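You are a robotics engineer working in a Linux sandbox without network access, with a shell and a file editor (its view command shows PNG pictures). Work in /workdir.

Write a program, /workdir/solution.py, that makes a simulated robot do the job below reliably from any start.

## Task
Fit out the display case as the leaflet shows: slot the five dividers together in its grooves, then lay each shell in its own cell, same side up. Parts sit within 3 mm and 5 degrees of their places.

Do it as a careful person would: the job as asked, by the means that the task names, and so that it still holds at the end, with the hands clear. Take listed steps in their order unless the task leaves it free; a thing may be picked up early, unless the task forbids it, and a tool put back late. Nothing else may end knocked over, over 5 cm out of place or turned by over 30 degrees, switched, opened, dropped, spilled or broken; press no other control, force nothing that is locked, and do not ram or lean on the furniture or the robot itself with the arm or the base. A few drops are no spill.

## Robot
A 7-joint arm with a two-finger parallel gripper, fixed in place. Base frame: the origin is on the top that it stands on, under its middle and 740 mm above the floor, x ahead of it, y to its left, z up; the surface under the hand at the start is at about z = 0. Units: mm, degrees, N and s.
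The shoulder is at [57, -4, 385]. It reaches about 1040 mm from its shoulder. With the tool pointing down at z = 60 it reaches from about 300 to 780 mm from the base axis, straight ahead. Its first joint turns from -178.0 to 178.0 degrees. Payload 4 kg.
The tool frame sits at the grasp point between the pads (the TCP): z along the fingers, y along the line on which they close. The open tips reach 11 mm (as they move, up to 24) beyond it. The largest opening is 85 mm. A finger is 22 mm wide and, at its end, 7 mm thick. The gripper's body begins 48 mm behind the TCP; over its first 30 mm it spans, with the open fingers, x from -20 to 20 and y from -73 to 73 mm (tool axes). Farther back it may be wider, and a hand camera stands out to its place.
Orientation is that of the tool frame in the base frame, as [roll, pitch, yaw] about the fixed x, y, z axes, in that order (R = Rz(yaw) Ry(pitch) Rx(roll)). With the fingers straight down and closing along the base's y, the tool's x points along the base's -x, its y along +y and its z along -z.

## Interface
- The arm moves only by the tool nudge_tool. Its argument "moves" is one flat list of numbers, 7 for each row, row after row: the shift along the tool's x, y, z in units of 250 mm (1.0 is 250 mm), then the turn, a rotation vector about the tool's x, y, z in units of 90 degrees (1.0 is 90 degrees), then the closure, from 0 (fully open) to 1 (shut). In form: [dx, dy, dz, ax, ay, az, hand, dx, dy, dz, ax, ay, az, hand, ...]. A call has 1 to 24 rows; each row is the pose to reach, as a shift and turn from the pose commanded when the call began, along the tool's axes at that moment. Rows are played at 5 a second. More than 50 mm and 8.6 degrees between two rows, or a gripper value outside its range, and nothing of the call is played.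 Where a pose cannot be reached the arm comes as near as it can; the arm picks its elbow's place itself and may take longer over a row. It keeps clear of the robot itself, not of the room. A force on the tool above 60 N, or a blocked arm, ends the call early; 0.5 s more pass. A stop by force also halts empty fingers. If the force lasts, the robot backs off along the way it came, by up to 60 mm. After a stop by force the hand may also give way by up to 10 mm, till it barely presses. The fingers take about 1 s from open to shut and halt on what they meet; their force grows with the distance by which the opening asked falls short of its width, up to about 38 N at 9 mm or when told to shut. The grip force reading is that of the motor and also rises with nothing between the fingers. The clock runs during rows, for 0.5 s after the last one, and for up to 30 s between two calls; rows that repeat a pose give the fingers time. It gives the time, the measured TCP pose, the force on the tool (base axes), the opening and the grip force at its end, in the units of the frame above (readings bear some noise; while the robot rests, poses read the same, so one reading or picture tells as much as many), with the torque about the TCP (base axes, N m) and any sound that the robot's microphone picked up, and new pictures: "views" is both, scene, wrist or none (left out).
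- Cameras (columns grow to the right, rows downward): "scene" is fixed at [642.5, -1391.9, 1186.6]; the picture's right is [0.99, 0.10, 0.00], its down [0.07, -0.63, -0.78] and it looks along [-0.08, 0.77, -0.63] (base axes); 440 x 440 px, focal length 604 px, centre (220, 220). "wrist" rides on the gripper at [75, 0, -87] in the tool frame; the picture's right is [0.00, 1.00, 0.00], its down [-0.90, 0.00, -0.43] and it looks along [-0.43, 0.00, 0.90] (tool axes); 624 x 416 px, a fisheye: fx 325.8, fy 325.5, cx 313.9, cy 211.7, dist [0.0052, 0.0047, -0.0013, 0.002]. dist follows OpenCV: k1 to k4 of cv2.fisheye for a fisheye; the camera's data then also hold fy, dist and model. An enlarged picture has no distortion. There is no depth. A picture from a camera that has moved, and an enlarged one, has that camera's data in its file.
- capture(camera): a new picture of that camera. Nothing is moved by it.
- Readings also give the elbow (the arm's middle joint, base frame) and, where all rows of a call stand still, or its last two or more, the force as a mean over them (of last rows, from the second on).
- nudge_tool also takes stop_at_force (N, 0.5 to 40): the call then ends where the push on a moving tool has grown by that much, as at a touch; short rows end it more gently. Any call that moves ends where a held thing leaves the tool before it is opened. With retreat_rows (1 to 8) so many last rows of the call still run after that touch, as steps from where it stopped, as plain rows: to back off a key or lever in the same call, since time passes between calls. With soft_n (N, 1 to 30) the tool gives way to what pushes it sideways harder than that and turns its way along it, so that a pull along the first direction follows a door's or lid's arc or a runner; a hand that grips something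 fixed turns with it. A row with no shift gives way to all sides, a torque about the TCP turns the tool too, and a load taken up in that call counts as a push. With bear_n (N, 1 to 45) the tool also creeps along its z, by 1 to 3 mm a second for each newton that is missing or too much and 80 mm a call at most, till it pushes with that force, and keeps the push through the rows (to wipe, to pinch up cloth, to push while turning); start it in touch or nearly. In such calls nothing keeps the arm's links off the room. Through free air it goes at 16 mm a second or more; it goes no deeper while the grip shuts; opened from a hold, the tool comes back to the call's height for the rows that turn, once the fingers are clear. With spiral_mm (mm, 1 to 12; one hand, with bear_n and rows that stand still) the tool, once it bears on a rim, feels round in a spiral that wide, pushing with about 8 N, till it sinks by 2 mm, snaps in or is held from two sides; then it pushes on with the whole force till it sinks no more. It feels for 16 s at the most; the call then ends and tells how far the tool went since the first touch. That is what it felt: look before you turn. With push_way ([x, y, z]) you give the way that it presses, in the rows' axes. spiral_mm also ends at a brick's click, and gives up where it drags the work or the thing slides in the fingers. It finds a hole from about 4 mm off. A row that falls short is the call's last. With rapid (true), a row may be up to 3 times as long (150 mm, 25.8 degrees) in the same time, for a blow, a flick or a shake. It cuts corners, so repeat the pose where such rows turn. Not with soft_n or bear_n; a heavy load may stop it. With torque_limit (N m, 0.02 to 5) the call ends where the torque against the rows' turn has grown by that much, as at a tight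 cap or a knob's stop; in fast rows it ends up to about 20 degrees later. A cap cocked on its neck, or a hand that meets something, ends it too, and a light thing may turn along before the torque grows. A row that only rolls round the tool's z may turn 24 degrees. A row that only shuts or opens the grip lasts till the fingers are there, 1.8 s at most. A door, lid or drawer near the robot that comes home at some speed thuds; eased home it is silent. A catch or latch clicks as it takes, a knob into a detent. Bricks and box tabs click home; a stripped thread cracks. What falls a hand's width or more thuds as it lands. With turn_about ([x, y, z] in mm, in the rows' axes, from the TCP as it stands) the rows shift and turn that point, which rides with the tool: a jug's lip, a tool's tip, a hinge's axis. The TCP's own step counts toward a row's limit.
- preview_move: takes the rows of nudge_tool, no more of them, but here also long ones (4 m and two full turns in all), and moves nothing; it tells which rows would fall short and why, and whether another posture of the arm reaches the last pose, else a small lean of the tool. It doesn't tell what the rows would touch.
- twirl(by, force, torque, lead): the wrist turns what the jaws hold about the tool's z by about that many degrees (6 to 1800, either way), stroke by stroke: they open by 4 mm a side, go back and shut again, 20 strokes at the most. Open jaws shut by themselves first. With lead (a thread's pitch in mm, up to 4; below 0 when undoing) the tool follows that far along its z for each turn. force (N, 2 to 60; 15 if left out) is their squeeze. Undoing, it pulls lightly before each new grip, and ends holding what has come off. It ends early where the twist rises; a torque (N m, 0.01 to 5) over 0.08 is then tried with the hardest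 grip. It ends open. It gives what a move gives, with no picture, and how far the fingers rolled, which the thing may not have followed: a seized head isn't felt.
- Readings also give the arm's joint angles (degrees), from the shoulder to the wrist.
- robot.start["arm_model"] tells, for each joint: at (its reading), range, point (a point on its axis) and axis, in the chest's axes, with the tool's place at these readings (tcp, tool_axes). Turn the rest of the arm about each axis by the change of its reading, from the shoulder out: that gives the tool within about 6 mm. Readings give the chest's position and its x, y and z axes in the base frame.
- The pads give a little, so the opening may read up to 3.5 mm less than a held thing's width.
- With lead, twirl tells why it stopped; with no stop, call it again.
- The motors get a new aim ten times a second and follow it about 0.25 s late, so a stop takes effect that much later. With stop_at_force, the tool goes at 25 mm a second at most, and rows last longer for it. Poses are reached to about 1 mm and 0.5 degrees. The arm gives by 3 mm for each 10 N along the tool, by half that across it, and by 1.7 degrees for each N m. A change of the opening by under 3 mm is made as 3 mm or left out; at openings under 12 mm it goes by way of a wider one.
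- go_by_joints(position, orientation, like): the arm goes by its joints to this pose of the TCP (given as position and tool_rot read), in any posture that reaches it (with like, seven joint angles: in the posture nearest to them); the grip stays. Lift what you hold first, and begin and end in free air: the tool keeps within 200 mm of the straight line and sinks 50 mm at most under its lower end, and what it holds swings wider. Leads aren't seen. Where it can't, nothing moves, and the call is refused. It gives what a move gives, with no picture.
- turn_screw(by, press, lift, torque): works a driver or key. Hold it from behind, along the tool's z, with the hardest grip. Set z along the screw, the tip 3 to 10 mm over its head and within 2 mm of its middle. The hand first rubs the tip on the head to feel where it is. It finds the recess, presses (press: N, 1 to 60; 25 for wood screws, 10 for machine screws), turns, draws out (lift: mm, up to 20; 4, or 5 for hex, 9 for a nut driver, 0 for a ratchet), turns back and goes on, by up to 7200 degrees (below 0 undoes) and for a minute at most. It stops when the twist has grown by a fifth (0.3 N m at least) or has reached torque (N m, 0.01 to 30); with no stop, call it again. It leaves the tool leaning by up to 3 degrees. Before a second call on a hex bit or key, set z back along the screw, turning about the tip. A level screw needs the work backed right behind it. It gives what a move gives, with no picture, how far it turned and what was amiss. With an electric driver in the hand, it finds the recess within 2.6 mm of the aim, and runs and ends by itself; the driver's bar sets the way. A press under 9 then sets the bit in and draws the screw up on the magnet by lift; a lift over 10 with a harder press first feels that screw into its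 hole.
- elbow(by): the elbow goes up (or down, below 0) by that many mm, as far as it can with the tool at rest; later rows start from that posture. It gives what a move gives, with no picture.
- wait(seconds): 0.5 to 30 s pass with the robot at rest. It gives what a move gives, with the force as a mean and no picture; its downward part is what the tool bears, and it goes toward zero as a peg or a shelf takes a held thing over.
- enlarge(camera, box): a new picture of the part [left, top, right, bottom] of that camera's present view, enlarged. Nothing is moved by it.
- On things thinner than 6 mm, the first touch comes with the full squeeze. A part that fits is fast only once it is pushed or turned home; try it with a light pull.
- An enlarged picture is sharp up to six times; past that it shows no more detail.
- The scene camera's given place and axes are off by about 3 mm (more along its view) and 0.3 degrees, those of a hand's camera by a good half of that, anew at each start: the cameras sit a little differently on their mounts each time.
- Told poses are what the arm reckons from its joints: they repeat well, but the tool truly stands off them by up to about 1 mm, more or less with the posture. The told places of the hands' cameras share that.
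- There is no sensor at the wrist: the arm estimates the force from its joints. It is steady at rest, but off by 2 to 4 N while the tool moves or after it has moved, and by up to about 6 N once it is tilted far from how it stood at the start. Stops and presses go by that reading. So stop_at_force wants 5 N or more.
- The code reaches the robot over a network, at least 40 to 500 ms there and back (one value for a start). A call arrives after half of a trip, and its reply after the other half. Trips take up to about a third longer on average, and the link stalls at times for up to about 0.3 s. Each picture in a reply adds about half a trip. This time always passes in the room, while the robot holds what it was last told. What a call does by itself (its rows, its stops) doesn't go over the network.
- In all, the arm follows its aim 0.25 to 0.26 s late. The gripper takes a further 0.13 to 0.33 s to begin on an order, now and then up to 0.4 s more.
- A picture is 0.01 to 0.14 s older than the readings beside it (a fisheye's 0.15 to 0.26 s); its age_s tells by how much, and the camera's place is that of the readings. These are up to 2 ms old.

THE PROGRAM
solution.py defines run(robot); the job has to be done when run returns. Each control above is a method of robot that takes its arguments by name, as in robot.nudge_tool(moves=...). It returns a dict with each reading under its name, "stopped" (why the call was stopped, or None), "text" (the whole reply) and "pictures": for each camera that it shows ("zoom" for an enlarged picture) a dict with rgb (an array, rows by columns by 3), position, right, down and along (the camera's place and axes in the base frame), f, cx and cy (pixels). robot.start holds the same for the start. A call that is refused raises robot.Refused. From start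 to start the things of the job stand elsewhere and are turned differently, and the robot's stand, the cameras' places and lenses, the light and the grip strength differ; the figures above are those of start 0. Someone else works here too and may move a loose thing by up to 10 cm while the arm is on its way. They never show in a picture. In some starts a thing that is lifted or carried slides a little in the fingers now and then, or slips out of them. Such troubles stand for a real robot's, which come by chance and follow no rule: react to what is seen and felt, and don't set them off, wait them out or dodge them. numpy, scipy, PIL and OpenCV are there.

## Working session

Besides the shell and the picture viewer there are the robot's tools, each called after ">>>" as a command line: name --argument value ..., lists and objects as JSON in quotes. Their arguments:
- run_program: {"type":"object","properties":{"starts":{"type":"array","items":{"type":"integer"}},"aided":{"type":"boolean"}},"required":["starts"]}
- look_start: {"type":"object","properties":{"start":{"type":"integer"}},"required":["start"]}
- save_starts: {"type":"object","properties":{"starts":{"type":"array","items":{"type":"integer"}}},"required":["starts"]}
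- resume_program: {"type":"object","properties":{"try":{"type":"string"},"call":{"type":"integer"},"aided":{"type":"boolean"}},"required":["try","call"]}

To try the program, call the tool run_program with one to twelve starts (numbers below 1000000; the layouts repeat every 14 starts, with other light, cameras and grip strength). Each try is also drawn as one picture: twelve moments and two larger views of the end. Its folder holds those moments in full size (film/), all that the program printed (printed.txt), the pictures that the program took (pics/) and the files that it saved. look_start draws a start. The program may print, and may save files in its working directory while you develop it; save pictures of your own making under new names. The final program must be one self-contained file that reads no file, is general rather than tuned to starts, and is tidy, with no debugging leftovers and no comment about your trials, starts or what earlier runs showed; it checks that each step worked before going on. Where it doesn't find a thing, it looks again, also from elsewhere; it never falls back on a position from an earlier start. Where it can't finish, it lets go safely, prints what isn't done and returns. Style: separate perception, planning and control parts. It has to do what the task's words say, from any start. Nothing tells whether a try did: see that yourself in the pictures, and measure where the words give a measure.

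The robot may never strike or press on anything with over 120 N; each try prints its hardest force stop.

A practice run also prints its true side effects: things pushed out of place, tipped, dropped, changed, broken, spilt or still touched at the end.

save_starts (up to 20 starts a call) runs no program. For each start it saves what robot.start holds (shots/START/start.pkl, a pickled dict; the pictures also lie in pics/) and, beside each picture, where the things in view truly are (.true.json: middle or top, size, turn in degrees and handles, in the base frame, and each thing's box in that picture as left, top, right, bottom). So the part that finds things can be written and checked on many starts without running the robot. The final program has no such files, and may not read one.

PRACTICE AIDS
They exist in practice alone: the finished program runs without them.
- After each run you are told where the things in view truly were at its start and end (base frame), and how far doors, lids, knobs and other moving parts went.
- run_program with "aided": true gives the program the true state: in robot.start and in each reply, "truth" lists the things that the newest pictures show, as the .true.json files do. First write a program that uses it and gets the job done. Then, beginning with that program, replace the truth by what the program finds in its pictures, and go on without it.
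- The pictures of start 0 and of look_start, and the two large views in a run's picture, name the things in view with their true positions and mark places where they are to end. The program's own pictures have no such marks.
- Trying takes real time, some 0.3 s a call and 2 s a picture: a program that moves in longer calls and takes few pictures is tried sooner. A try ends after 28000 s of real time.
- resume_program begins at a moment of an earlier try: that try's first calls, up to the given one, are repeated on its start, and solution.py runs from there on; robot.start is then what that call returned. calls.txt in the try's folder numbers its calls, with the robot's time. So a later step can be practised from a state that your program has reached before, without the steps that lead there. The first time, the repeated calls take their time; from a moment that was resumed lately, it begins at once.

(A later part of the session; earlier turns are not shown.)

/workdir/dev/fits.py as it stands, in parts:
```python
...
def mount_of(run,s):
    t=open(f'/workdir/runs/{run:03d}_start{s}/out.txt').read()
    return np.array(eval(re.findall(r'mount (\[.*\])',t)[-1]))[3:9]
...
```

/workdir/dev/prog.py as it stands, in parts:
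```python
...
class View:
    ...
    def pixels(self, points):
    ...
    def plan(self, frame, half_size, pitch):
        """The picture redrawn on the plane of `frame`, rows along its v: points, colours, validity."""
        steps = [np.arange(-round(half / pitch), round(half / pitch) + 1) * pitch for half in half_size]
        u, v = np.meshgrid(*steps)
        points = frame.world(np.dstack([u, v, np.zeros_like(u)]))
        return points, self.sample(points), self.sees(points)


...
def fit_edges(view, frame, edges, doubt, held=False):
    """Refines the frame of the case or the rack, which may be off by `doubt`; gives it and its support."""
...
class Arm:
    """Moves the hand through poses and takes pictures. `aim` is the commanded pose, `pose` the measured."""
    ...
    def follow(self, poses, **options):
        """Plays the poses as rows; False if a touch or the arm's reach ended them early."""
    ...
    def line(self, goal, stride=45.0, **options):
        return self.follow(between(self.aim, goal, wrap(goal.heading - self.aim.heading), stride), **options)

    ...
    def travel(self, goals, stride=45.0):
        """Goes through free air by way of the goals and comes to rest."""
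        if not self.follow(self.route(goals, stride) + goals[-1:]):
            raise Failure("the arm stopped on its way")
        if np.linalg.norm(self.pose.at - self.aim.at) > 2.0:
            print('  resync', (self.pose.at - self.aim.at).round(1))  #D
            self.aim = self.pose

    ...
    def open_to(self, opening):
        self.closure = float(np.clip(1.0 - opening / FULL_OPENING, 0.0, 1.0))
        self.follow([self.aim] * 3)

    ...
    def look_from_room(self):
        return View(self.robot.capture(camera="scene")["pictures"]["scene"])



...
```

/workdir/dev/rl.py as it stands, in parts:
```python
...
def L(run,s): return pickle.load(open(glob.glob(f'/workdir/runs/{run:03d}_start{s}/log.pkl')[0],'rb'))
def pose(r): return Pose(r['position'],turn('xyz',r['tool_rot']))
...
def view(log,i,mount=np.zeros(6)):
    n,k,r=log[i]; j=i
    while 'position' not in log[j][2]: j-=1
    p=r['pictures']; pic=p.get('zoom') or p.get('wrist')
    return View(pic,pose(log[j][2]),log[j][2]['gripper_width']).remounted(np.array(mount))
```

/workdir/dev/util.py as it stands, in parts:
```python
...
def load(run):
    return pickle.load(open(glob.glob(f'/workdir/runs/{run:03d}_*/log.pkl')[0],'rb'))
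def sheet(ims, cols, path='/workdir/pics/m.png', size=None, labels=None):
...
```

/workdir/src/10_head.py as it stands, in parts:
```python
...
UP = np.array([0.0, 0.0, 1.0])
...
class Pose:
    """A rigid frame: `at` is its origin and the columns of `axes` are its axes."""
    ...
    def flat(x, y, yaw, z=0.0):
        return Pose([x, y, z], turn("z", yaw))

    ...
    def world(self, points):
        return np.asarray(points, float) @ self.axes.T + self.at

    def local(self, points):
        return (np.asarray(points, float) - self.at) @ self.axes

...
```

```bash
cd /workdir; cat src/80_shells.py src/90_run.py; cut -c1-160 src/12_shells.py | head -50; cat dev/build.py dev/rep.sh dev/rl.py dev/util.py; ls dev runs
```

```text
# ---------------------------------------------------------------------------------------------
# Control: shells
# ---------------------------------------------------------------------------------------------

SEARCH_HEIGHT, SEARCH_SPAN = 330.0, 160.0
INSPECTION_HEIGHT = 190.0
SHELL_LIFT, SHELL_CLEARANCE, NUDGE_LIFT = 45.0, 26.0, 4.0
SQUEEZE = 9.0

# Errors (shift, turn) that pass right after a shell is laid, and in a later check.
AIMED, PASSABLE = (1.5, 2.2), (2.2, 3.5)


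class ShellLayer:
    """Lays the shells in their cells. `laid` holds those last seen or let go there, `loose` the frames of the others."""

    def __init__(self, bench):
        self.bench, self.arm = bench, bench.arm
        self.laid, self.loose = set(), {}
        self.carried = 0

    def lay_all(self):
        """Goes over all shells until a round finds each in its place; gives those that are not."""
        self.bench.overview()
        for tolerance in (AIMED, PASSABLE, PASSABLE, PASSABLE):
            before = self.carried
            astray = [shell for shell in SHELLS if not self._lay(shell, tolerance)]
            if self.carried == before:
                break
        return astray

    def _lay(self, shell, tolerance):
        """Looks at the shell and moves it until it lies in its place."""
        let_go = None
        for tries_left in range(5, -1, -1):
            try:
                frame, goal = self._locate(shell), self._goal(shell)
                shift, twist = np.linalg.norm(frame.at - goal.at), abs(wrap(frame.yaw - goal.yaw))
                if shift < 30: print('SHELL', shell.name, (goal.inverse() * frame).at[:2].round(1), round(wrap(frame.yaw - goal.yaw), 1))  #D
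                limit = tolerance if tries_left > 1 else PASSABLE
                if shift < limit[0] and twist < limit[1]:
                    return True
                if tries_left == 0 or self._cell_is_taken(shell):
                    return False
                if let_go and shift < 6.0 and twist < 20.0:
                    let_go = self._nudge(shell, frame, ShellGrip(frame.inverse() * let_go.hand, let_go.width))
                else:
                    let_go = self._carry(shell, frame, self._choose_grip(shell, frame, goal))
            except Failure as failure:
                print(f"{shell.name}: {failure}")
                let_go = None
                self._recover()
        return False

    def _recover(self):
        try:
            self.bench.go_to_hub(self.bench.case.yaw - 90.0)
            self.arm.open_to(FULL_OPENING)
            self.bench.overview()
        except Failure as failure:
            print(f"looking again: {failure}")

    def _goal(self, shell):
        return self.bench.case * shell.cell

    def _in_cell(self, shell, point):
        return np.abs(self._goal(shell).local(point)[:2]).max() < CELL_PITCH / 2

    def _note(self, shell, frame):
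        """Records where a shell lies; None if that is not known."""
        self.laid.discard(shell)
        self.loose.pop(shell, None)
        if frame is not None and self._in_cell(shell, frame.at):
            self.laid.add(shell)
        elif frame is not None:
            self.loose[shell] = frame

    def _cell_is_taken(self, shell):
        return any(self._inspect(other, frame.at) for other, frame in list(self.loose.items())
                   if other is not shell and self._in_cell(shell, frame.at))

    def _obstacles(self, shell):
        bench = self.bench
        others = [frame.world(other.outline[0]) for other, frame in self.loose.items() if other is not shell]
        return np.vstack([fixture_obstacles(bench.case, bench.rack, bench.tray), *others])

    def _look_down_at(self, point, height):
        arm = self.arm
        arm.rise_to(CLEAR_HEIGHT - 25.0)
        arm.travel_to_first(viewpoints(point, height, self.bench.case))
        return arm.look()

    def _inspect(self, shell, point):
        """The shell's exact frame if it lies at `point`, else None. In the case, the same view gives the case's frame."""
        bench = self.bench
        view = self._look_down_at(point, INSPECTION_HEIGHT)
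        if np.all(np.abs(bench.case.local(point)[:2]) < CASE_INSIDE) and not bench.refit_case(view, 1.5):
            raise Failure("the case is not where it was")
        frame = fit_shell(self.arm.look_closer(view, point, 36.0), shell, bench.felt, point)
        if frame is not None:
            frame = Pose.flat(*frame.at[:2], bench.case.yaw + wrap(frame.yaw - bench.case.yaw, shell.period), shell.level)
        self._note(shell, frame)
        return frame

    def _locate(self, shell):
        """Looks where the shell was, then round there, then over the tray, the case and the table before them."""
        bench = self.bench
        last = self._goal(shell) if shell in self.laid else self.loose.get(shell)
        if last is not None:
            frame = self._inspect(shell, last.at)
            if frame is not None:
                return frame
            bench.overview()
        places = [bench.tray.at, bench.case.at] + [bench.case.world([u, -200.0, 0.0]) for u in (250.0, 50.0)]
        avoid = fixture_obstacles(bench.case, bench.rack, bench.tray)
        for centre in ([last.at] if last else []) + places:
            view = self._look_down_at(centre, SEARCH_HEIGHT)
            for _ in range(2):
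                score, rough = self._search(view, centre, shell, avoid)
                frame = self._inspect(shell, rough.at) if score > 0.2 else None
                if frame is not None:
                    return frame
                avoid = np.vstack([avoid, rough.world(0.5 * shell.outline[0])])
        raise Failure("it is nowhere to be seen")

    def _search(self, view, centre, shell, avoid):
        """The best match of the shell in a wide view. Other shells that show clearly are noted on the way."""
        found = find_shells(view, self.bench.felt, centre, SEARCH_SPAN, self.bench.leaflet, avoid)
        print('  search', centre.round(), *[f'{s.name.split()[1]} {v[0]:.2f}' for s, v in found.items()])  #D
        for other, (score, frame) in found.items():
            if other is not shell and other not in self.laid and score > (0.42 if other in self.loose else 0.3):
                self._note(other, frame)
        return found[shell]

    def _choose_grip(self, shell, frame, goal):
        self.arm.raise_elbow()
        for grip in islice(shell_grips(shell, frame, goal, self.bench.leaflet, self._obstacles(shell)), 30):
            pick, place = frame * grip.hand, goal * grip.hand
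            if self.arm.can_reach([pick.raised(SHELL_LIFT), pick, pick.raised(SHELL_LIFT), place.raised(SHELL_LIFT), place]):
                print('   grip', shell.name, round(grip.hand.heading), round(np.degrees(np.arcsin(grip.hand.axes[2, 0]))), round(grip.width, 1))  #D
                return grip
        raise Failure("no grip is in reach")

    def _carry(self, shell, frame, grip):
        """Brings the shell into its cell; gives the grip as it stood in the room on letting go."""
        arm, bench = self.arm, self.bench
        self._pick(shell, frame, grip)
        try:
            arm.travel([arm.aim.raised(SHELL_LIFT)], 12.0)
            for _ in range(3):
                arm.travel([(self._goal(shell) * grip.hand).raised(SHELL_LIFT)])
                if bench.refit_case(arm.look(), 1.5):
                    hand = self._goal(shell) * grip.hand
                    arm.travel([hand.raised(SHELL_CLEARANCE)])
                    return self._set_down(shell, hand, grip)
                bench.overview()
            raise Failure("the case keeps moving")
        except Failure:
            self._put_back(shell, frame, grip)
            raise

    def _nudge(self, shell, frame, grip):
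        """Takes the shell just as it was let go, so that it doesn't turn in the jaws, and moves it by its error."""
        self._pick(shell, frame, grip)
        hand = self._goal(shell) * grip.hand
        self.arm.travel([self.arm.aim.raised(NUDGE_LIFT), hand.raised(NUDGE_LIFT)], 4.0)
        return self._set_down(shell, hand, grip)

    def _holding(self, grip):
        return self.arm.opening > grip.width - SQUEEZE + 2.5

    def _pick(self, shell, frame, grip):
        arm, hand = self.arm, frame * grip.hand
        arm.open_to(room_to_open(hand, grip.width, self._obstacles(shell)) or grip.width + 3.0)
        arm.travel([hand.raised(SHELL_LIFT), hand.raised(SHELL_CLEARANCE)])
        if not arm.lower_to(hand, 3.0):
            self._note(shell, None)
            raise Failure("the fingers met something on their way down")
        arm.open_to(grip.width - SQUEEZE)
        self.carried += 1
        print('   gripped', round(arm.opening - grip.width, 1), arm.force, (arm.pose.at - hand.at).round(1), arm.joints)  #D
        if not self._holding(grip):
            raise Failure("the fingers missed it")

    def _set_down(self, shell, hand, grip):
        arm = self.arm
        arm.lower_to(hand.raised(-0.5), 2.0, 6.0)
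        print('   placed', round(arm.opening - grip.width, 1), arm.force, (arm.pose.at - hand.at).round(1), arm.joints)  #D
        if not self._holding(grip):
            raise Failure("it has slipped out of the fingers")
        if arm.pose.at[2] > hand.at[2] + 10.0:
            raise Failure("it met something on its way down")
        let_go = ShellGrip(Pose([*arm.pose.at[:2], hand.at[2]], hand.axes), grip.width)
        self._note(shell, hand * grip.hand.inverse())
        arm.open_to(min(room_to_open(hand, grip.width, self._obstacles(shell)) or 0.0, grip.width + 7.0) or grip.width + 3.0)
        arm.travel([hand.raised(SHELL_LIFT)], 12.0)
        return let_go

    def _put_back(self, shell, frame, grip):
        """After a mishap, returns a held shell to where it lay; one that has fallen is sought below the hand."""
        arm, hand = self.arm, frame * grip.hand
        if self._holding(grip):
            arm.rise_to(hand.at[2] + SHELL_LIFT)
            arm.travel([hand.raised(SHELL_LIFT), hand.raised(SHELL_CLEARANCE)])
            self._set_down(shell, hand, grip)
        else:
            self._note(shell, Pose([*arm.pose.at[:2], shell.level]))


# ---------------------------------------------------------------------------------------------
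# The job
# ---------------------------------------------------------------------------------------------

def fit_out(bench, undone):
    """Does the job, striking each finished part from the list `undone`."""
    bench.survey()
    for divider in DIVIDERS:
        if not DividerFitter(bench, divider).fit():
            return
        undone.remove(divider.name)
    if not press_crossings(bench):
        undone.append("pressing the dividers flush")
    bench.arm.rise_to(CLEAR_HEIGHT)
    bench.arm.open_to(FULL_OPENING)
    astray = ShellLayer(bench).lay_all()
    for shell in set(SHELLS) - set(astray):
        undone.remove(shell.name)


def run(robot):
    bench = Bench(Arm(robot))
    undone = [part.name for part in DIVIDERS + SHELLS]
    try:
        fit_out(bench, undone)
    except (Failure, robot.Refused) as failure:
        print(f"giving up: {failure}")
    bench.arm.rise_to(PARKING_HEIGHT)
    print("not done: " + ", ".join(undone) if undone else "done")


# ---------------------------------------------------------------------------------------------
# The shells as the leaflet shows them
# ---------------------------------------------------------------------------------------------

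@dataclass(frozen=True)
class Shell:
    """A shell's frame lies level at half its height; in its cell, that frame is square with the case.

    `tones` are against those of the felt. `grip` is the direction in which the jaws hold it steadily.
    `period` is the turn after which it looks the same. `radii` is its outline in tenths of a mm.
    """
    name: str
    column: int
    row: int
    height: float
    tones: tuple
    grip: float
    period: float
    radii: str

    @property
    def cell(self):
        return Pose([CELL_PITCH * (self.column - 1.5), CELL_PITCH * (1 - self.row), self.level])

    @property
    def level(self):
        return FLOOR + self.height / 2

    @cached_property
    def outline(self):
        """Evenly spaced points of the outline and their outward normals."""
        radii = np.array(self.radii.split(), float) / 10.0
        angles = np.linspace(0.0, 2 * np.pi, len(radii), endpoint=False)
        corners = radii * np.exp(1j * angles)
        run = np.cumsum(np.abs(corners - np.roll(corners, 1)))
        points = np.interp(np.linspace(0.0, run[-1], 180, endpoint=False), run, corners, period=run[-1])
        normals = -1j * (np.roll(points, -1) - np.roll(points, 1))
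        return [np.column_stack([c.real, c.imag, np.zeros(len(c))]) for c in (points, normals / np.abs(normals))]


SHELLS = (
    Shell("red scallop", 0, 0, 16.0, (0.85, -0.06, 0.45), 56.0, 360.0, """
        172 177 170 160 154 154 159 165 166 162 154 147 142 142 146 153 159 162 160 155 148 145 147 153 163 171 170
        163 157 155 161 167 168 160 149 145 143 144 144 143 139 135 130 126 125 128 128 129 131 132 133 134 135 137
        139 142 145 149 154 156 156 157 154 155 153 149 147 144 141 139 135 129 130 131 132 135 137 138 138 138 139
        139 142 150 158 162 161 157 157 162"""),
    Shell("white cockle", 1, 0, 22.0, (0.15, 0.08, 1.1), 145.0, 360.0, """
        143 150 151 145 142 147 152 149 141 140 146 150 146 138 138 145 149 146 138 137 145 150 146 139 139 147 149
import glob,sys
src=''.join(open(f).read() for f in sorted(glob.glob('/workdir/src/[0-9]*.py')))
open('/workdir/dev/prog.py','w').write(src)
if len(sys.argv)>1:
    if sys.argv[1]=='clean': src=''.join(l for l in src.splitlines(True) if not l.rstrip().endswith('#D'))
    extra=''.join(open(f'/workdir/dev/{a}.py').read() for a in sys.argv[1:] if a!='clean')
    open('/workdir/solution.py','w').write(src.rstrip('\n')+'\n'+extra)
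#!/bin/bash
# short report of a run
for d in /workdir/runs/$(printf %03d $1)_start${2:-*}; do echo "== $(basename $d)"
grep -E "^\[[0-9]+ [0-9]+s\] ([a-z]+ [a-z ]+: |survey|giving|not done|done|Traceback|looking|overview failed)|STOP [^s]|STOP stopped in row [0-9]+: the force on the tool p|STOP stopped in row [0-9]+: [^t]|STOP stopped in row [0-9]+: the [^f]|Error|parked" $d/out.txt | cut -c1-170 | head -${N:-14}
grep SHELL $d/out.txt | sed -E 's/.*SHELL \w+ //' | awk '{n=$1; $1=""; a[n]=a[n] $0 ";"; if(!(n in o)){o[n]=++k; r[k]=n}} END{for(i=1;i<=k;i++) printf "%s%s ", substr(r[i],1,4), a[r[i]]; print ""}' | sed -E 's/\[ ?//g; s/ ?\]//g; s/ +/ /g' | cut -c1-900
done
from prog import *
import pickle,glob
np.set_printoptions(suppress=True,linewidth=200)
def L(run,s): return pickle.load(open(glob.glob(f'/workdir/runs/{run:03d}_start{s}/log.pkl')[0],'rb'))
def pose(r): return Pose(r['position'],turn('xyz',r['tool_rot']))
def rv(R): return Rotation.from_matrix(R).as_rotvec(degrees=True)
def view(log,i,mount=np.zeros(6)):
    n,k,r=log[i]; j=i
    while 'position' not in log[j][2]: j-=1
    p=r['pictures']; pic=p.get('zoom') or p.get('wrist')
    return View(pic,pose(log[j][2]),log[j][2]['gripper_width']).remounted(np.array(mount))
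import numpy as np, cv2, pickle, json, glob
def load(run):
    return pickle.load(open(glob.glob(f'/workdir/runs/{run:03d}_*/log.pkl')[0],'rb'))
def sheet(ims, cols, path='/workdir/pics/m.png', size=None, labels=None):
    if size: ims=[cv2.resize(i,(size,int(size*i.shape[0]/i.shape[1])),interpolation=cv2.INTER_AREA if size<i.shape[1] else cv2.INTER_CUBIC) for i in ims]
    ims=[np.dstack([i]*3) if i.ndim==2 else i for i in ims]
    h=max(i.shape[0] for i in ims); w=max(i.shape[1] for i in ims)
    rows=-(-len(ims)//cols); W=np.zeros((rows*h,cols*w,3),np.uint8)
    for k,i in enumerate(ims):
        y,x=(k//cols)*h,(k%cols)*w; W[y:y+i.shape[0],x:x+i.shape[1]]=np.clip(i,0,255)
        if labels: cv2.putText(W,str(labels[k]),(x+4,y+16),0,0.5,(255,255,0),1,cv2.LINE_AA)
    cv2.imwrite(path,W[...,::-1])
def project(pic,P):
    P=np.asarray(P,float); A=np.array([pic['right'],pic['down'],pic['along']]); c=(P-pic['position'])@A.T
    if pic.get('model')=='fisheye':
        r=np.hypot(c[...,0],c[...,1])+1e-9; t=np.arctan2(r,c[...,2]); k=pic['dist']
        d=t*(1+k[0]*t**2+k[1]*t**4+k[2]*t**6+k[3]*t**8)
        return np.stack([pic['f']*d*c[...,0]/r+pic['cx'],pic['fy']*d*c[...,1]/r+pic['cy']],-1)
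    return np.stack([pic['f']*c[...,0]/c[...,2]+pic['cx'],pic['f']*c[...,1]/c[...,2]+pic['cy']],-1)
def ray(pic,uv):
    uv=np.asarray(uv,float); A=np.array([pic['right'],pic['down'],pic['along']])
    x=(uv[...,0]-pic['cx'])/pic['f']; y=(uv[...,1]-pic['cy'])/pic.get('fy',pic['f'])
    if pic.get('model')=='fisheye':
        d=np.hypot(x,y)+1e-12; t=d.copy(); k=pic['dist']
        for _ in range(5): t=d/(1+k[0]*t**2+k[1]*t**4+k[2]*t**6+k[3]*t**8)
        c=np.stack([np.sin(t)*x/d,np.sin(t)*y/d,np.cos(t)],-1)
    else: c=np.stack([x,y,np.ones_like(x)],-1)
    c=c@A; return c/np.linalg.norm(c,axis=-1,keepdims=True)
def hit(pic,uv,z):
    r=ray(pic,uv); return pic['position']+r*((z-pic['position'][2])/r[...,2:3])
def ortho(pic,c,z,hw,hh,res,yaw=0):
    u=np.arange(-hw,hw+1e-6,res); v=np.arange(hh,-hh-1e-6,-res); U,V=np.meshgrid(u,v); a=np.radians(yaw)
    P=np.stack([c[0]+U*np.cos(a)-V*np.sin(a),c[1]+U*np.sin(a)+V*np.cos(a),U*0+z],-1)
    m=project(pic,P).astype(np.float32)
    return cv2.remap(pic['rgb'],m[...,0],m[...,1],cv2.INTER_CUBIC)
dev:
base.py
build.py
calls.py
col.py
drift.py
fits.py
grips.py
harness.py
leaf.npy
leaf.py
mktable.py
mktable2.py
out14.pkl
out7.pkl
outl.py
outl2.py
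prog.py
rep.sh
rl.py
shd.py
shl.py
src_018
t_acc.py
t_coarse.py
t_cue.py
t_end.py
t_leaf.py
t_ov.py
t_peri.py
t_peri2.py
t_peri3.py
t_pl.py
t_rack.py
t_shell.py
t_txt.py
t_v.py
table.txt
util.py
v1.py
v2.py
v3.py
v4.py
v5.py
x1.py
x2.py
x3.py
y1.py

runs:
002_start6
003_start6
004_start6
005_start7
006_start7
007_start7
008_start0
008_start12
008_start13
008_start6
009_start3
010_start7
012_start101
012_start104
012_start111
013_start101
013_start102
014_start105
014_start106
014_start110
015_start200
015_start203
016_start200
017_start200
018_start200
018_start203
019_start301
019_start302
020_start303
020_start304
020_start305
020_start307
```

```bash
cd /workdir; cat dev/harness.py dev/calls.py dev/fits.py; ls runs/020_start304 runs/020_start304/film; cat runs/020_start304/out.txt | cut -c1-200 | head -40; cat shots/0/*.true.json 2>/dev/null | head -5; ls shots/0 shots/0/* | head
```

```text
import pickle, sys, traceback
_run = run
class _Rec:
    def __init__(s, robot):
        s._r = robot; s.start = robot.start; s.Refused = robot.Refused; s.log = [('start', {}, robot.start)]; s.t = 0
    def __getattr__(s, name):
        f = getattr(s._r, name)
        def g(**k):
            try: r = f(**k)
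            except s.Refused as e:
                s.log.append((name, k, str(e))); raise
            s.log.append((name, k, r)); s.t = r.get('time_s', s.t); return r
        return g
class _Out:
    def __init__(s, rec): s.f = open('out.txt', 'w'); s.rec = rec; s.new = True
    def write(s, t):
        if s.new: s.f.write(f'[{len(s.rec.log)-1} {s.rec.t:.0f}s] ')
        s.f.write(t); s.new = t.endswith('\n'); s.f.flush()
    def flush(s): pass
def run(robot):
    rec = _Rec(robot); old = sys.stdout; sys.stdout = _Out(rec); np.set_printoptions(suppress=True, linewidth=200)
    try: _run(rec)
    except Exception: print(traceback.format_exc())
    finally:
        sys.stdout = old; pickle.dump(rec.log, open('log.pkl', 'wb'))
    print(''.join(open('out.txt').readlines()[-2:])[-300:])
from rl import *
import sys
log=L(int(sys.argv[1]),int(sys.argv[2]))
for i in range(int(sys.argv[3]),int(sys.argv[4])+1):
    n,k,r=log[i]
    if isinstance(r,str): print(i,n,'REF',r[:100]); continue
    if n=='preview_move': continue
    if 'position' in r: print(i,n[:5],r['time_s'],r['position'],r['wrist_force'],r['ft_torque'],r['gripper_width'],(r['stopped'] or '')[:90],[l for l in r['text'].split('\n') if 'sound' in l or 'hear' in l])
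    else: print(i,n)
from rl import *
from util import sheet
import re
def mount_of(run,s):
    t=open(f'/workdir/runs/{run:03d}_start{s}/out.txt').read()
    return np.array(eval(re.findall(r'mount (\[.*\])',t)[-1]))[3:9]
def felt_of(log):
    i=[i for i,(n,k,r) in enumerate(log) if n=='capture' and k['camera']=='wrist'][0]; v=view(log,i)
    pts,c,val=v.plan(Pose([*v.camera.at[:2],0]),(300,300),6); return felt_tones(tones(c),val)
NAME={s.name:s for s in SHELLS}
def fits(run,s):
    log=L(run,s); M=mount_of(run,s); out=[]
    for l in open(f'/workdir/runs/{run:03d}_start{s}/out.txt'):
        m=re.match(r'\[(\d+) \d+s\]\s+fit (\w+ \w+) \[(.*)\] (\S+) (\S+) (\S+)',l)
        if m:
            sh=NAME[m[2]]; xy=np.array(m[3].split(),float)
            out.append((int(m[1]),sh,view(log,int(m[1]),M),Pose.flat(*xy,float(m[4]),sh.level),float(m[5]),float(m[6])))
    return out,felt_of(log)
def cut(v,sh,f,draw=True):
    im=v.plan(f,(27,27),.2)[1].copy()
    if draw:
        for p in sh.outline[0][::3]: cv2.circle(im,(int(round(p[0]*5+135)),int(round(p[1]*5+135))),0,(0,255,255),1)
    return im[::-1]
if __name__=='__main__':
    ims=[];lab=[]
    F,_=fits(19,302)
    for i,sh,v,f,sc,sup in F:
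        if i>585 and not(613<i<620): ims.append(cut(v,sh,f)); lab.append(f'{i} {sup}')
    for s in (301,302):
        F,_=fits(19,s)
        for i,sh,v,f,sc,sup in [x for x in F if 'peri' in x[1].name][:4]: ims.append(cut(v,sh,f)*1.6); lab.append(f'{s} {i} {sup} {f.yaw:.1f}')
    sheet(ims,5,labels=lab)
runs/020_start304:
calls.txt
film
film.png
log.pkl
out.txt
pics
printed.txt
solution.py

runs/020_start304/film:
00_0s.png
01_14s.png
02_35s.png
03_48s.png
04_59s.png
05_71s.png
06_88s.png
07_100s.png
08_115s.png
09_129s.png
10_159s.png
11_173s.png
[5 14s]    parked [-18.9  19.7  -6.9  99.4   2.6  61.1  59.1]
[7 16s] overview 0.83 0.74 (491.0, -66.0, -41.5) (255.0, 162.0, -47.0) (680.0, -259.0, -45.0) (-200.0, 168.0, 0.8)
[16 35s] mount [-2.3, -1.25, 0.01, -2.08, 0.43, 0.82, -0.14, -0.11, -0.02, 0.18, -0.06, 0.08, -0.14, -0.06, -0.08, -0.03, 0.02, -0.02, 0.01, 0.1, 0.07] 0.86
[21 42s] DIVIDER back long divider (-35.0, 15.0) [0. 0. 0.]
[23 46s]    rack [-7.35 -2.71] -0.04 0.7
[25 48s]    seen [ 0. -2.  0.] 1.0 [ 16.2  47.7 -20.5 134.9   9.4   2.7  92.7]
[31 58s]   STOP stopped in row 5: the held thing left the tool; the commanded pose is now the measured one [379.7  63.  121.2] [487.7 -23.7 120.9] [-20.9  43.4 -29.9 119.5  15.2  32.1 115.8]
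[31 58s] back long divider: the arm stopped on its way
[36 64s] DIVIDER back long divider (-35.0, 15.0) [0. 0. 0.]
[38 67s]    rack [ 0.1  -0.31] -0.09 0.72
[38 67s]    seen [0.  3.5 0. ] 0.32 [ 13.3  38.1 -24.4 134.4   0.2  12.6  99.5]
[44 76s] overview 0.82 0.86 (489.0, -65.0, -41.4) (252.0, 160.0, -47.0) (675.0, -257.0, -45.0) (-198.0, 166.0, 0.8)
[44 76s] back long divider: it is not where it was
[49 84s] DIVIDER back long divider (-35.0, 15.0) [0. 0. 0.]
[51 87s]    rack [-7.04  0.59] -0.11 0.7
[51 87s]    seen [-0.   3.4  0. ] 0.39 [ 11.9  38.2 -24.8 134.2   2.2  13.1  98.6]
[57 95s] overview 0.83 0.87 (489.0, -65.0, -41.4) (252.0, 160.0, -47.0) (675.0, -257.0, -45.0) (-196.0, 166.0, 0.8)
[57 95s] back long divider: it is not where it was
[62 103s] DIVIDER back long divider (-35.0, 15.0) [0. 0. 0.]
[64 106s]    rack [-7.42  0.68] -0.11 0.7
[64 106s]    seen [0.  3.4 0. ] 0.32 [ 12.   38.  -24.5 134.2   1.4  13.3  99.3]
[70 115s] overview 0.83 0.87 (489.0, -65.0, -41.4) (250.0, 161.0, -47.0) (675.0, -257.0, -45.0) (-198.0, 166.0, 0.8)
[70 115s] back long divider: it is not where it was
[75 123s] DIVIDER back long divider (-35.0, 15.0) [0. 0. 0.]
[77 126s]    rack [-4.83  1.32] -0.14 0.71
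[77 126s]    seen [0.  3.5 0. ] 0.32 [ 11.5  38.3 -25.5 134.5   3.8  12.7  96.6]
[83 134s] overview 0.84 0.84 (489.0, -65.0, -41.5) (252.0, 160.0, -47.0) (675.0, -258.0, -45.0) (-198.0, 166.0, 0.8)
[83 134s] back long divider: it is not where it was
[88 142s] DIVIDER back long divider (-35.0, 15.0) [0. 0. 0.]
[90 145s]    rack [-7.06  0.96] -0.09 0.7
[90 145s]    seen [0.  3.4 0. ] 0.33 [ 17.6  36.5 -16.9 134.6 -19.4  13.7 120.3]
[96 154s] overview 0.83 0.87 (489.0, -65.0, -41.4) (252.0, 160.0, -47.0) (675.0, -257.0, -45.0) (-198.0, 166.0, 0.8)
[96 154s] back long divider: it is not where it was
[101 161s] DIVIDER back long divider (-35.0, 15.0) [0. 0. 0.]
[103 164s]    rack [-7.52  0.58] -0.22 0.7
[103 164s]    seen [0.  3.4 0. ] 0.44 [ 17.2  36.7 -17.  134.4 -19.8  14.  121.1]
[109 173s] overview 0.82 0.87 (489.0, -65.0, -41.4) (252.0, 160.0, -47.0) (675.0, -257.0, -45.0) (-198.0, 166.0, 0.8)
[109 173s] back long divider: it is not where it was
[109 173s] not done: back long divider, front long divider, left short divider, middle short divider, right short divider, red scallop, white cockle, blue mussel, yellow clam, orange whelk, violet sna
shots/0/start.pkl

shots/0:
pics
start.pkl

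shots/0/pics:
000_scene.json
000_scene.png
000_scene.true.json
```

```bash
cd /workdir/dev; python3 calls.py 20 304 24 33; cat > v6.py <<'E'
from rl import *
from util import sheet
log=L(20,304)
sheet([log[i][2]['pictures']['wrist']['rgb'] for i in (7,44)],1,size=1100)
E
python3 v6.py; python3 -c "
import json;d=json.load(open('/workdir/shots/0/pics/000_scene.true.json'))
for t in (d if isinstance(d,list) else d.get('things',d)): print(str(t)[:220])" | head -30
```

```text
24 nudge 47.7 [255.8, 212.4, 68.7] [0.1, -0.3, -0.7] [0.09, -0.08, -0.11] 16.3  []
25 capture
26 nudge 49.3 [256.0, 212.4, 68.9] [0.1, -0.3, -0.8] [0.08, -0.07, -0.11] 16.3  []
27 nudge 51.3 [255.8, 212.4, 40.6] [-0.1, -1.0, 0.7] [0.33, -0.22, -0.13] 16.3  []
28 nudge 53.4 [256.1, 212.5, 40.9] [0.1, -0.7, 0.9] [0.33, -0.25, -0.08] 4.8  []
29 nudge 55.0 [255.9, 212.1, 68.8] [-0.6, 0.6, -0.7] [0.06, -0.19, -0.19] 4.8  []
30 nudge 56.7 [255.5, 211.7, 121.6] [-0.1, -1.0, 0.6] [0.4, -0.18, -0.21] 4.8  []
31 nudge 58.3 [379.7, 63.0, 121.2] [0.1, 1.2, 0.0] [-0.08, 0.06, -0.15] 0.0 stopped in row 5: the held thing left the tool; the commanded pose is now the measured one []
33 nudge 60.6 [489.1, -66.4, 149.9] [-0.1, 1.2, 0.9] [-0.08, -0.24, -0.09] 0.0  []
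{'name': 'display case', 'centre': [472.0, -66.0, 20.0], 'size': [271.0, 233.0, 40.0], 'yaw': -46.0, 'tilt': 0, 'foot_top_z': [0.0, 40.0], 'box': [154, 204, 268, 286]}
{'name': 'long divider', 'centre': [195.0, 161.0, 19.0], 'size': [247.0, 5.0, 22.0], 'yaw': -42.0, 'tilt': 0, 'foot_top_z': [8.0, 30.0], 'box': [109, 171, 155, 211]}
{'name': 'long divider', 'centre': [249.0, 221.0, 19.0], 'size': [247.0, 5.0, 22.0], 'yaw': -42.0, 'tilt': 0, 'foot_top_z': [8.0, 30.0], 'box': [129, 163, 175, 200]}
{'name': 'short divider', 'centre': [168.0, 131.0, 19.0], 'size': [186.0, 5.0, 22.0], 'yaw': -42.0, 'tilt': 0, 'foot_top_z': [8.0, 30.0], 'box': [105, 181, 139, 211]}
{'name': 'short divider', 'centre': [222.0, 191.0, 19.0], 'size': [186.0, 5.0, 22.0], 'yaw': -42.0, 'tilt': 0, 'foot_top_z': [8.0, 30.0], 'box': [124, 171, 160, 201]}
{'name': 'short divider', 'centre': [275.0, 250.0, 19.0], 'size': [186.0, 5.0, 22.0], 'yaw': -42.0, 'tilt': 0, 'foot_top_z': [8.0, 30.0], 'box': [143, 162, 179, 191]}
{'name': 'scallop shell', 'centre': [697.0, -236.0, 16.0], 'size': [31.0, 32.0, 16.0], 'yaw': 29.0, 'tilt': 0, 'foot_top_z': [8.0, 24.0], 'box': [278, 285, 290, 294]}
{'name': 'cockle shell', 'centre': [655.0, -369.0, 19.0], 'size': [29.0, 28.0, 22.0], 'yaw': 44.0, 'tilt': 0, 'foot_top_z': [8.0, 30.0], 'box': [260, 320, 272, 331]}
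{'name': 'mussel shell', 'centre': [696.0, -147.0, 16.0], 'size': [39.0, 21.0, 17.0], 'yaw': 53.0, 'tilt': 0, 'foot_top_z': [8.0, 25.0], 'box': [279, 262, 290, 272]}
{'name': 'clam shell', 'centre': [654.0, -280.0, 16.0], 'size': [26.0, 34.0, 17.0], 'yaw': 68.0, 'tilt': 0, 'foot_top_z': [8.0, 25.0], 'box': [261, 296, 273, 305]}
{'name': 'whelk shell', 'centre': [786.0, -238.0, 18.0], 'size': [39.0, 23.0, 20.0], 'yaw': 27.0, 'tilt': 0, 'foot_top_z': [8.0, 28.0], 'box': [310, 288, 325, 296]}
{'name': 'snail shell', 'centre': [564.0, -279.0, 19.0], 'size': [26.0, 28.0, 22.0], 'yaw': 20.0, 'tilt': 0, 'foot_top_z': [8.0, 30.0], 'box': [228, 292, 238, 301]}
{'name': 'turret shell', 'centre': [699.0, -325.0, 16.0], 'size': [42.0, 18.0, 17.0], 'yaw': 55.0, 'tilt': 0, 'foot_top_z': [8.0, 25.0], 'box': [278, 309, 290, 320]}
{'name': 'periwinkle shell', 'centre': [741.0, -193.0, 18.0], 'size': [23.0, 26.0, 20.0], 'yaw': 40.0, 'tilt': 0, 'foot_top_z': [8.0, 28.0], 'box': [295, 275, 305, 283]}
{'name': 'urchin shell', 'centre': [608.0, -235.0, 18.0], 'size': [29.0, 30.0, 20.0], 'yaw': 31.0, 'tilt': 0, 'foot_top_z': [8.0, 28.0], 'box': [245, 282, 256, 292]}
{'name': 'tiger cowrie shell', 'centre': [743.0, -282.0, 18.0], 'size': [35.0, 24.0, 20.0], 'yaw': 66.0, 'tilt': 0, 'foot_top_z': [8.0, 28.0], 'box': [296, 298, 306, 309]}
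```

View /workdir/pics/m.png

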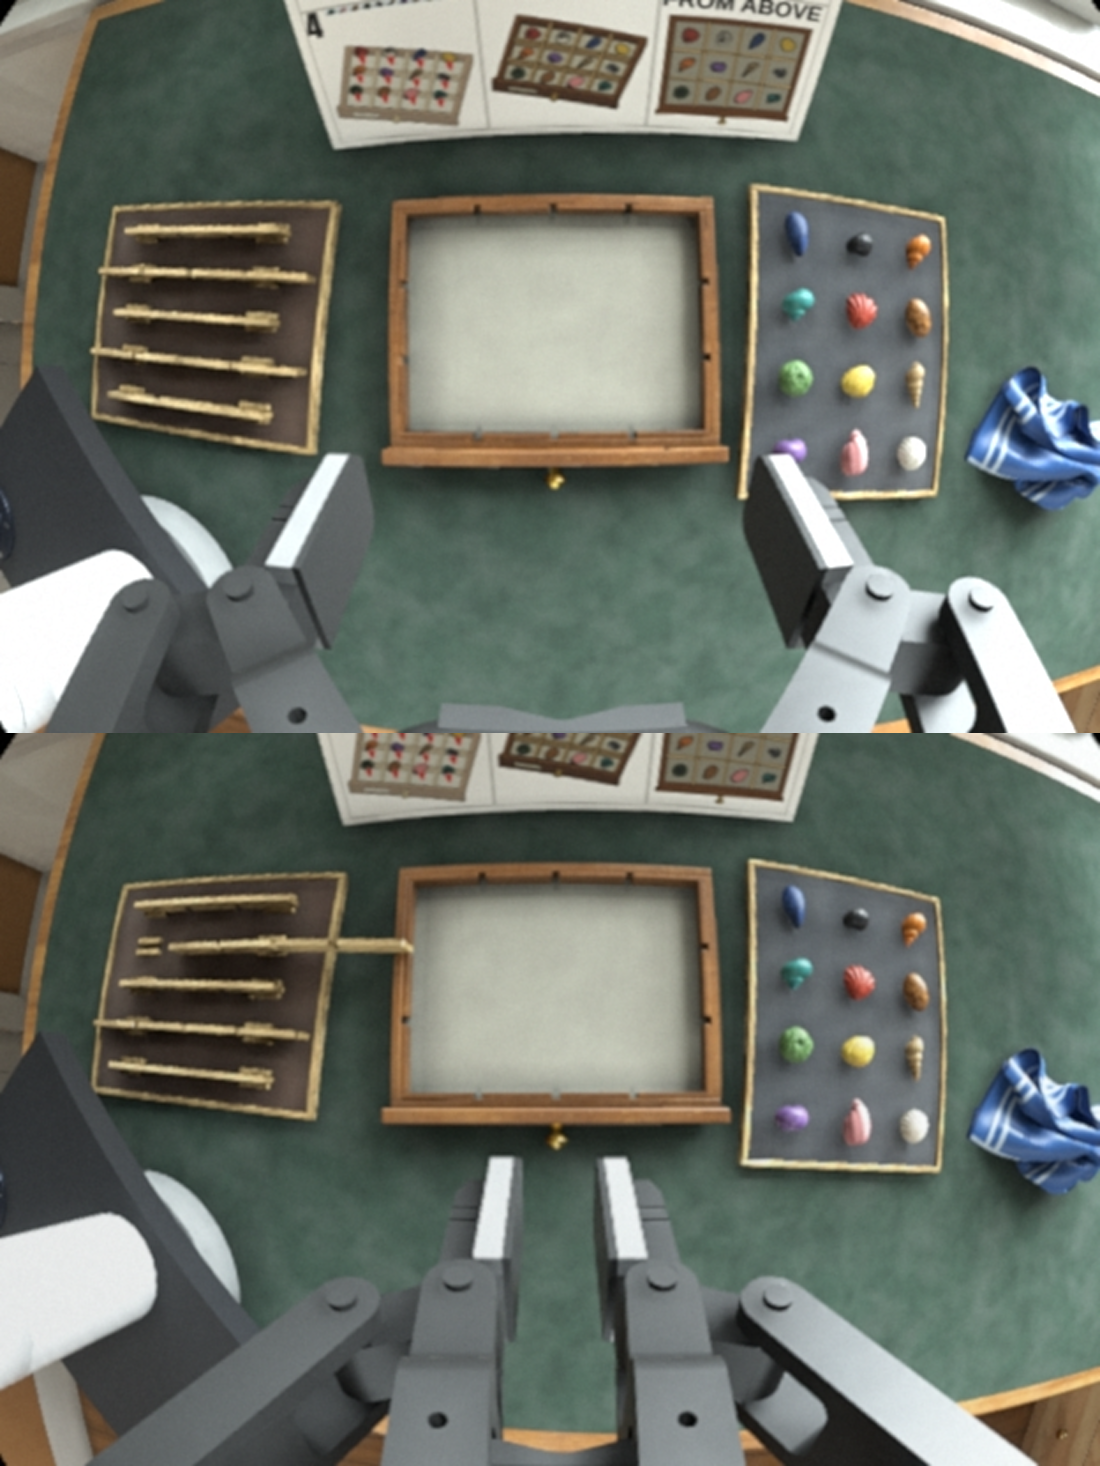

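```bash
cd /workdir/dev; cat ../runs/020_start304/printed.txt | cut -c1-400 | tail -5; grep -E "rack|DIVIDER|seen" ../runs/020_start303/out.txt | head -20 | cut -c1-150; cat > v6.py <<'E'
from fits import *
log=L(20,304); M=mount_of(20,304)
rack=Pose.flat(255,162,-47)
v=view(log,7,M); 
for _ in range(2): rack,s=fit_edges(v,rack,rack_edges,4.0); print(rack.at,rack.yaw,s)
ims=[]
for i in (38,):
    v=view(log,i,M); r,s=fit_edges(v,rack,rack_edges,4.0); print(r.at,r.yaw,s, r.local(v.camera.at))
    for z in (22,):
        p,c,val=v.plan(r*Pose([0,20,z]),(135,80),0.25); c=c[::-1].copy()
        for u in range(-120,121,20): cv2.putText(c,str(u),(int((u+135)*4)-8,20),0,0.45,(0,255,255)); cv2.line(c,(int((u+135)*4),24),(int((u+135)*4),34),(0,255,255))
        for w in range(-40,91,10): cv2.putText(c,str(w),(12,int((100-w)*4)+4),0,0.45,(0,255,255)); cv2.line(c,(0,int((100-w)*4)),(10,int((100-w)*4)),(0,255,255))
        ims.append(c)
sheet(ims,1)
E
python3 v6.py
```

```text
here it was
[109 173s] not done: back long divider, front long divider, left short divider, middle short divider, right short divider, red scallop, white cockle, blue mussel, yellow clam, orange whelk, violet snail, cream turret, black periwinkle, green urchin, tiger cowrie, pink conch, teal turban

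[21 39s] DIVIDER back long divider (-35.0, 15.0) [0. 0. 0.]
[23 42s]    rack [-11.57  -0.01] 0.29 0.72
[25 44s]    seen [-0.  -1.8  0. ] 1.0 [ 23.7  47.7 -20.5 134.7   6.9   1.6  91.1]
[53 78s] DIVIDER front long divider (-25.0, 25.0) [25. 25.  0.]
[55 81s]    rack [-0.13  0.13] -0.17 0.71
[57 83s]    seen [ 0.  -1.7  0. ] 1.0 [  0.5  55.6 -27.  144.9   0.6  -5.4 116.3]
[84 117s] DIVIDER left short divider (-5.0, 12.0) [0. 0. 0.]
[86 120s]    rack [-0.42 -0.5 ] 0.16 0.66
[88 122s]    seen [ 0.  -1.1  0. ] 0.97 [ 27.6  46.1 -13.6 127.1 -12.3   9.8 111.2]
[113 171s] DIVIDER middle short divider (-5.0, 12.0) [0. 0. 0.]
[115 174s]    rack [0.58 0.26] 0.05 0.63
[117 176s]    seen [ 0.  -1.5  0. ] 0.99 [ 23.   46.4 -15.7 141.4   5.1  -4.2  96.9]
[149 230s] DIVIDER right short divider (0.0, 30.0) [50.  0.  0.]
[151 233s]    rack [ 0.7  -0.06] -0.09 0.41
[153 235s]    seen [ 0.  -1.3  0. ] 0.95 [-14.3  58.3 -25.7 145.    7.2   0.8 125.2]
[160 246s]    rack [-0.38  0.36] -0.11 0.7
[169 259s] DIVIDER right short divider (-5.0, 12.0) [0. 0. 0.]
[171 262s]    rack [-0.03  0.46] -0.08 0.66
[173 264s]    seen [0.  0.3 0. ] 1.0 [ 24.6  46.3 -16.5 131.    1.    6.1  98.8]
[248.79305448 163.77743656   0.        ] -46.91626128795306 0.5104895104895105
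[248.70894805 163.76374379   0.        ] -46.94869338990073 0.5104895104895105
[247.47800212 165.36148025   0.        ] -47.12800930829888 0.7151898734177216 [-79.57156904  38.92851565 225.26996976]
```

View /workdir/pics/m.png

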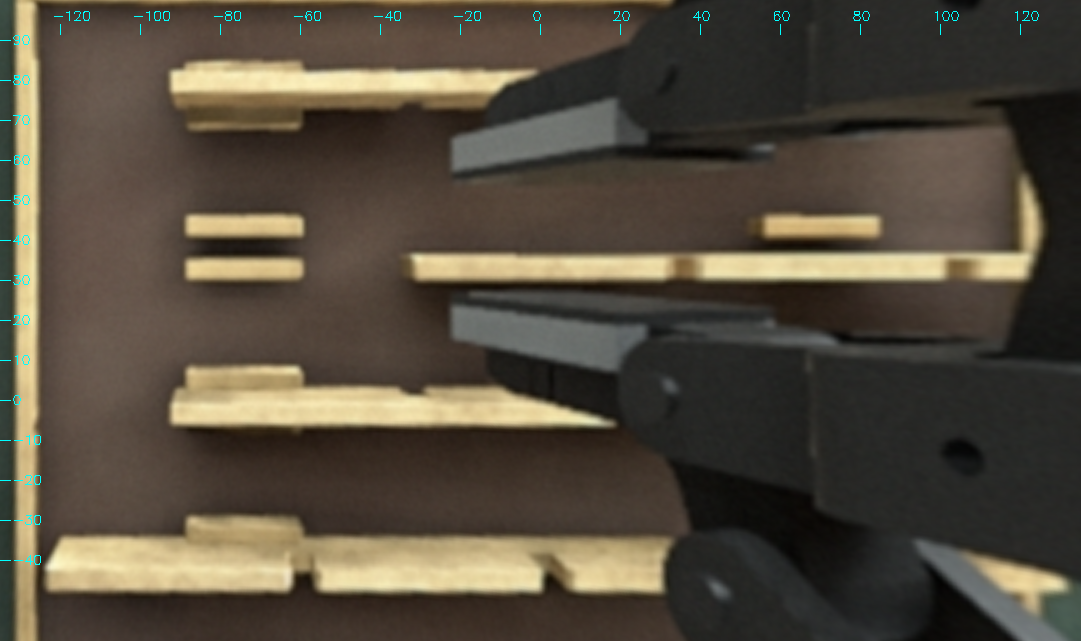

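```bash
cd /workdir/dev; grep -E "rack|DIVIDER|seen|stood|STOP" ../runs/020_start307/out.txt | sed -n 1,40p | cut -c1-200 | grep -n -A12 stood | head -24
```

```text
9:[70 81s]    stood [-0.1  0.6 -0.2] [ 2.2 -1.4  5.2]
10-[77 89s] DIVIDER front long divider (-35.0, 15.0) [0. 0. 0.]
11-[79 92s]    rack [-2.85 -0.22] 0.16 0.69
12-[81 93s]    seen [0.  1.3 0. ] 1.0 [ 64.7  48.5 -20.  122.8   0.7  13.3  99.4]
13-[83 96s]   STOP stopped in row 4: the force on the tool changed by as much as was asked; the commanded pose now lies on the ro [ 47.7 356.3  49.1] [ 47.7 355.6  41. ] [ 65.1  51.6 -19.3 122.6   1.7  1
14-[84 97s]   STOP stopped in row 2: the force on the tool changed by as much as was asked; the commanded pose now lies on the ro [ 47.6 356.3  49.1] [ 47.7 355.6  41. ] [ 65.1  51.6 -19.3 122.8   1.9   
15-[91 105s] DIVIDER front long divider (-35.0, 15.0) [0. 0. 0.]
16-[93 108s]    rack [-0.49  0.06] 0.1 0.69
17-[95 109s]    seen [-0.   0.9  0. ] 1.0 [ 64.3  48.6 -20.8 123.    4.1  12.8  96. ]
18-[97 112s]   STOP stopped in row 4: the force on the tool changed by as much as was asked; the commanded pose now lies on the ro [ 46.5 355.9  49.1] [ 47.1 355.3  41. ] [ 65.   51.7 -19.8 122.8   5.1  
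19-[98 113s]   STOP stopped in row 2: the force on the tool changed by as much as was asked; the commanded pose now lies on the ro [ 46.7 356.3  49.2] [ 47.1 355.3  41. ] [ 65.   51.7 -19.8 122.7   5.2  
20-[105 121s] DIVIDER front long divider (-35.0, 15.0) [0. 0. 0.]
21-[107 124s]    rack [0.51 0.03] -0.08 0.69
```

```bash
cd /workdir/dev; python3 calls.py 20 307 80 86; cat > v6.py <<'E'
from fits import *
log=L(20,307); M=mount_of(20,307)
ims=[log[i][2]['pictures']['wrist']['rgb'] for i in (81,)]
ims=[cv2.resize(ims[0][60:416,130:500],None,fx=2.4,fy=2.4,interpolation=cv2.INTER_CUBIC)]
sheet(ims,1)
E
python3 v6.py
```

```text
80 nudge 93.3 [47.1, 355.8, 69.0] [1.3, -0.2, -0.8] [-0.04, 0.17, -0.09] 16.7  []
81 capture
82 nudge 94.3 [47.0, 355.7, 68.9] [1.2, -0.1, -0.7] [-0.05, 0.15, -0.09] 16.7  []
83 nudge 96.2 [47.7, 356.3, 49.1] [0.4, -0.1, -1.2] [-0.04, -0.2, 0.12] 16.7 stopped in row 4: the force on the tool changed by as much as was asked; the commanded pos []
84 nudge 97.3 [47.6, 356.3, 49.1] [-0.3, -0.4, -1.8] [-0.02, -0.26, 0.11] 16.7 stopped in row 2: the force on the tool changed by as much as was asked; the commanded pos []
85 nudge 98.5 [47.3, 355.5, 68.6] [0.5, 0.3, -2.4] [-0.11, 0.24, -0.26] 16.7  []
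86 nudge 100.2 [47.7, 355.9, 121.4] [1.3, -1.3, -1.9] [0.09, 0.17, -0.2] 16.7  []
```

View /workdir/pics/m.png

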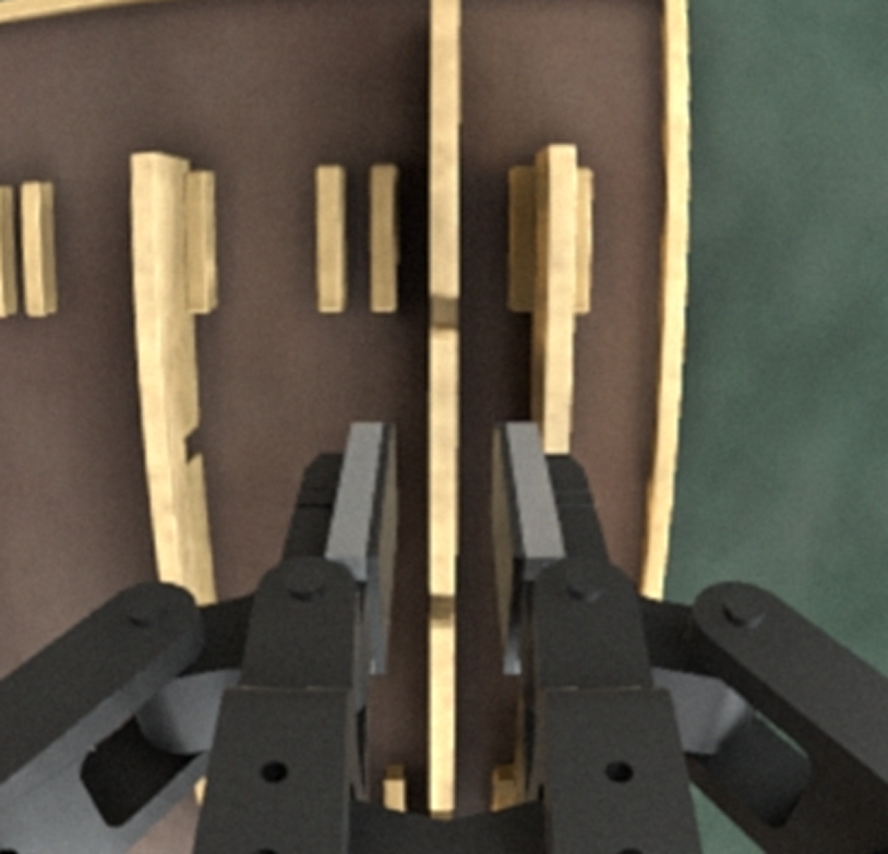

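```bash
cd /workdir/dev; cat > fing.py <<'E'

def _run(robot):
    arm = Arm(robot)
    cam = arm.look_from_room()
    at = np.array([560.0, -380.0, 430.0])
    along = at - cam.camera.at; along /= np.linalg.norm(along)
    right = np.cross(along, UP); right /= np.linalg.norm(right)
    down = np.cross(along, right)
    for y, opening in ((right, 30.0), (along, 30.0)):
        hand = Pose(at, np.column_stack([np.cross(y, down), y, down]))
        arm.travel([hand]); arm.open_to(opening); arm.follow([hand] * 3)
        m = cam.pixels(hand.world([0, 0, -25.0]))
        r = robot.enlarge(camera="scene", box=[int(m[0] - 37), int(m[1] - 37), int(m[0] + 37), int(m[1] + 37)])
        print(arm.pose.at, arm.opening)
E
python3 build.py harness fing
```

```text
(no output)
```

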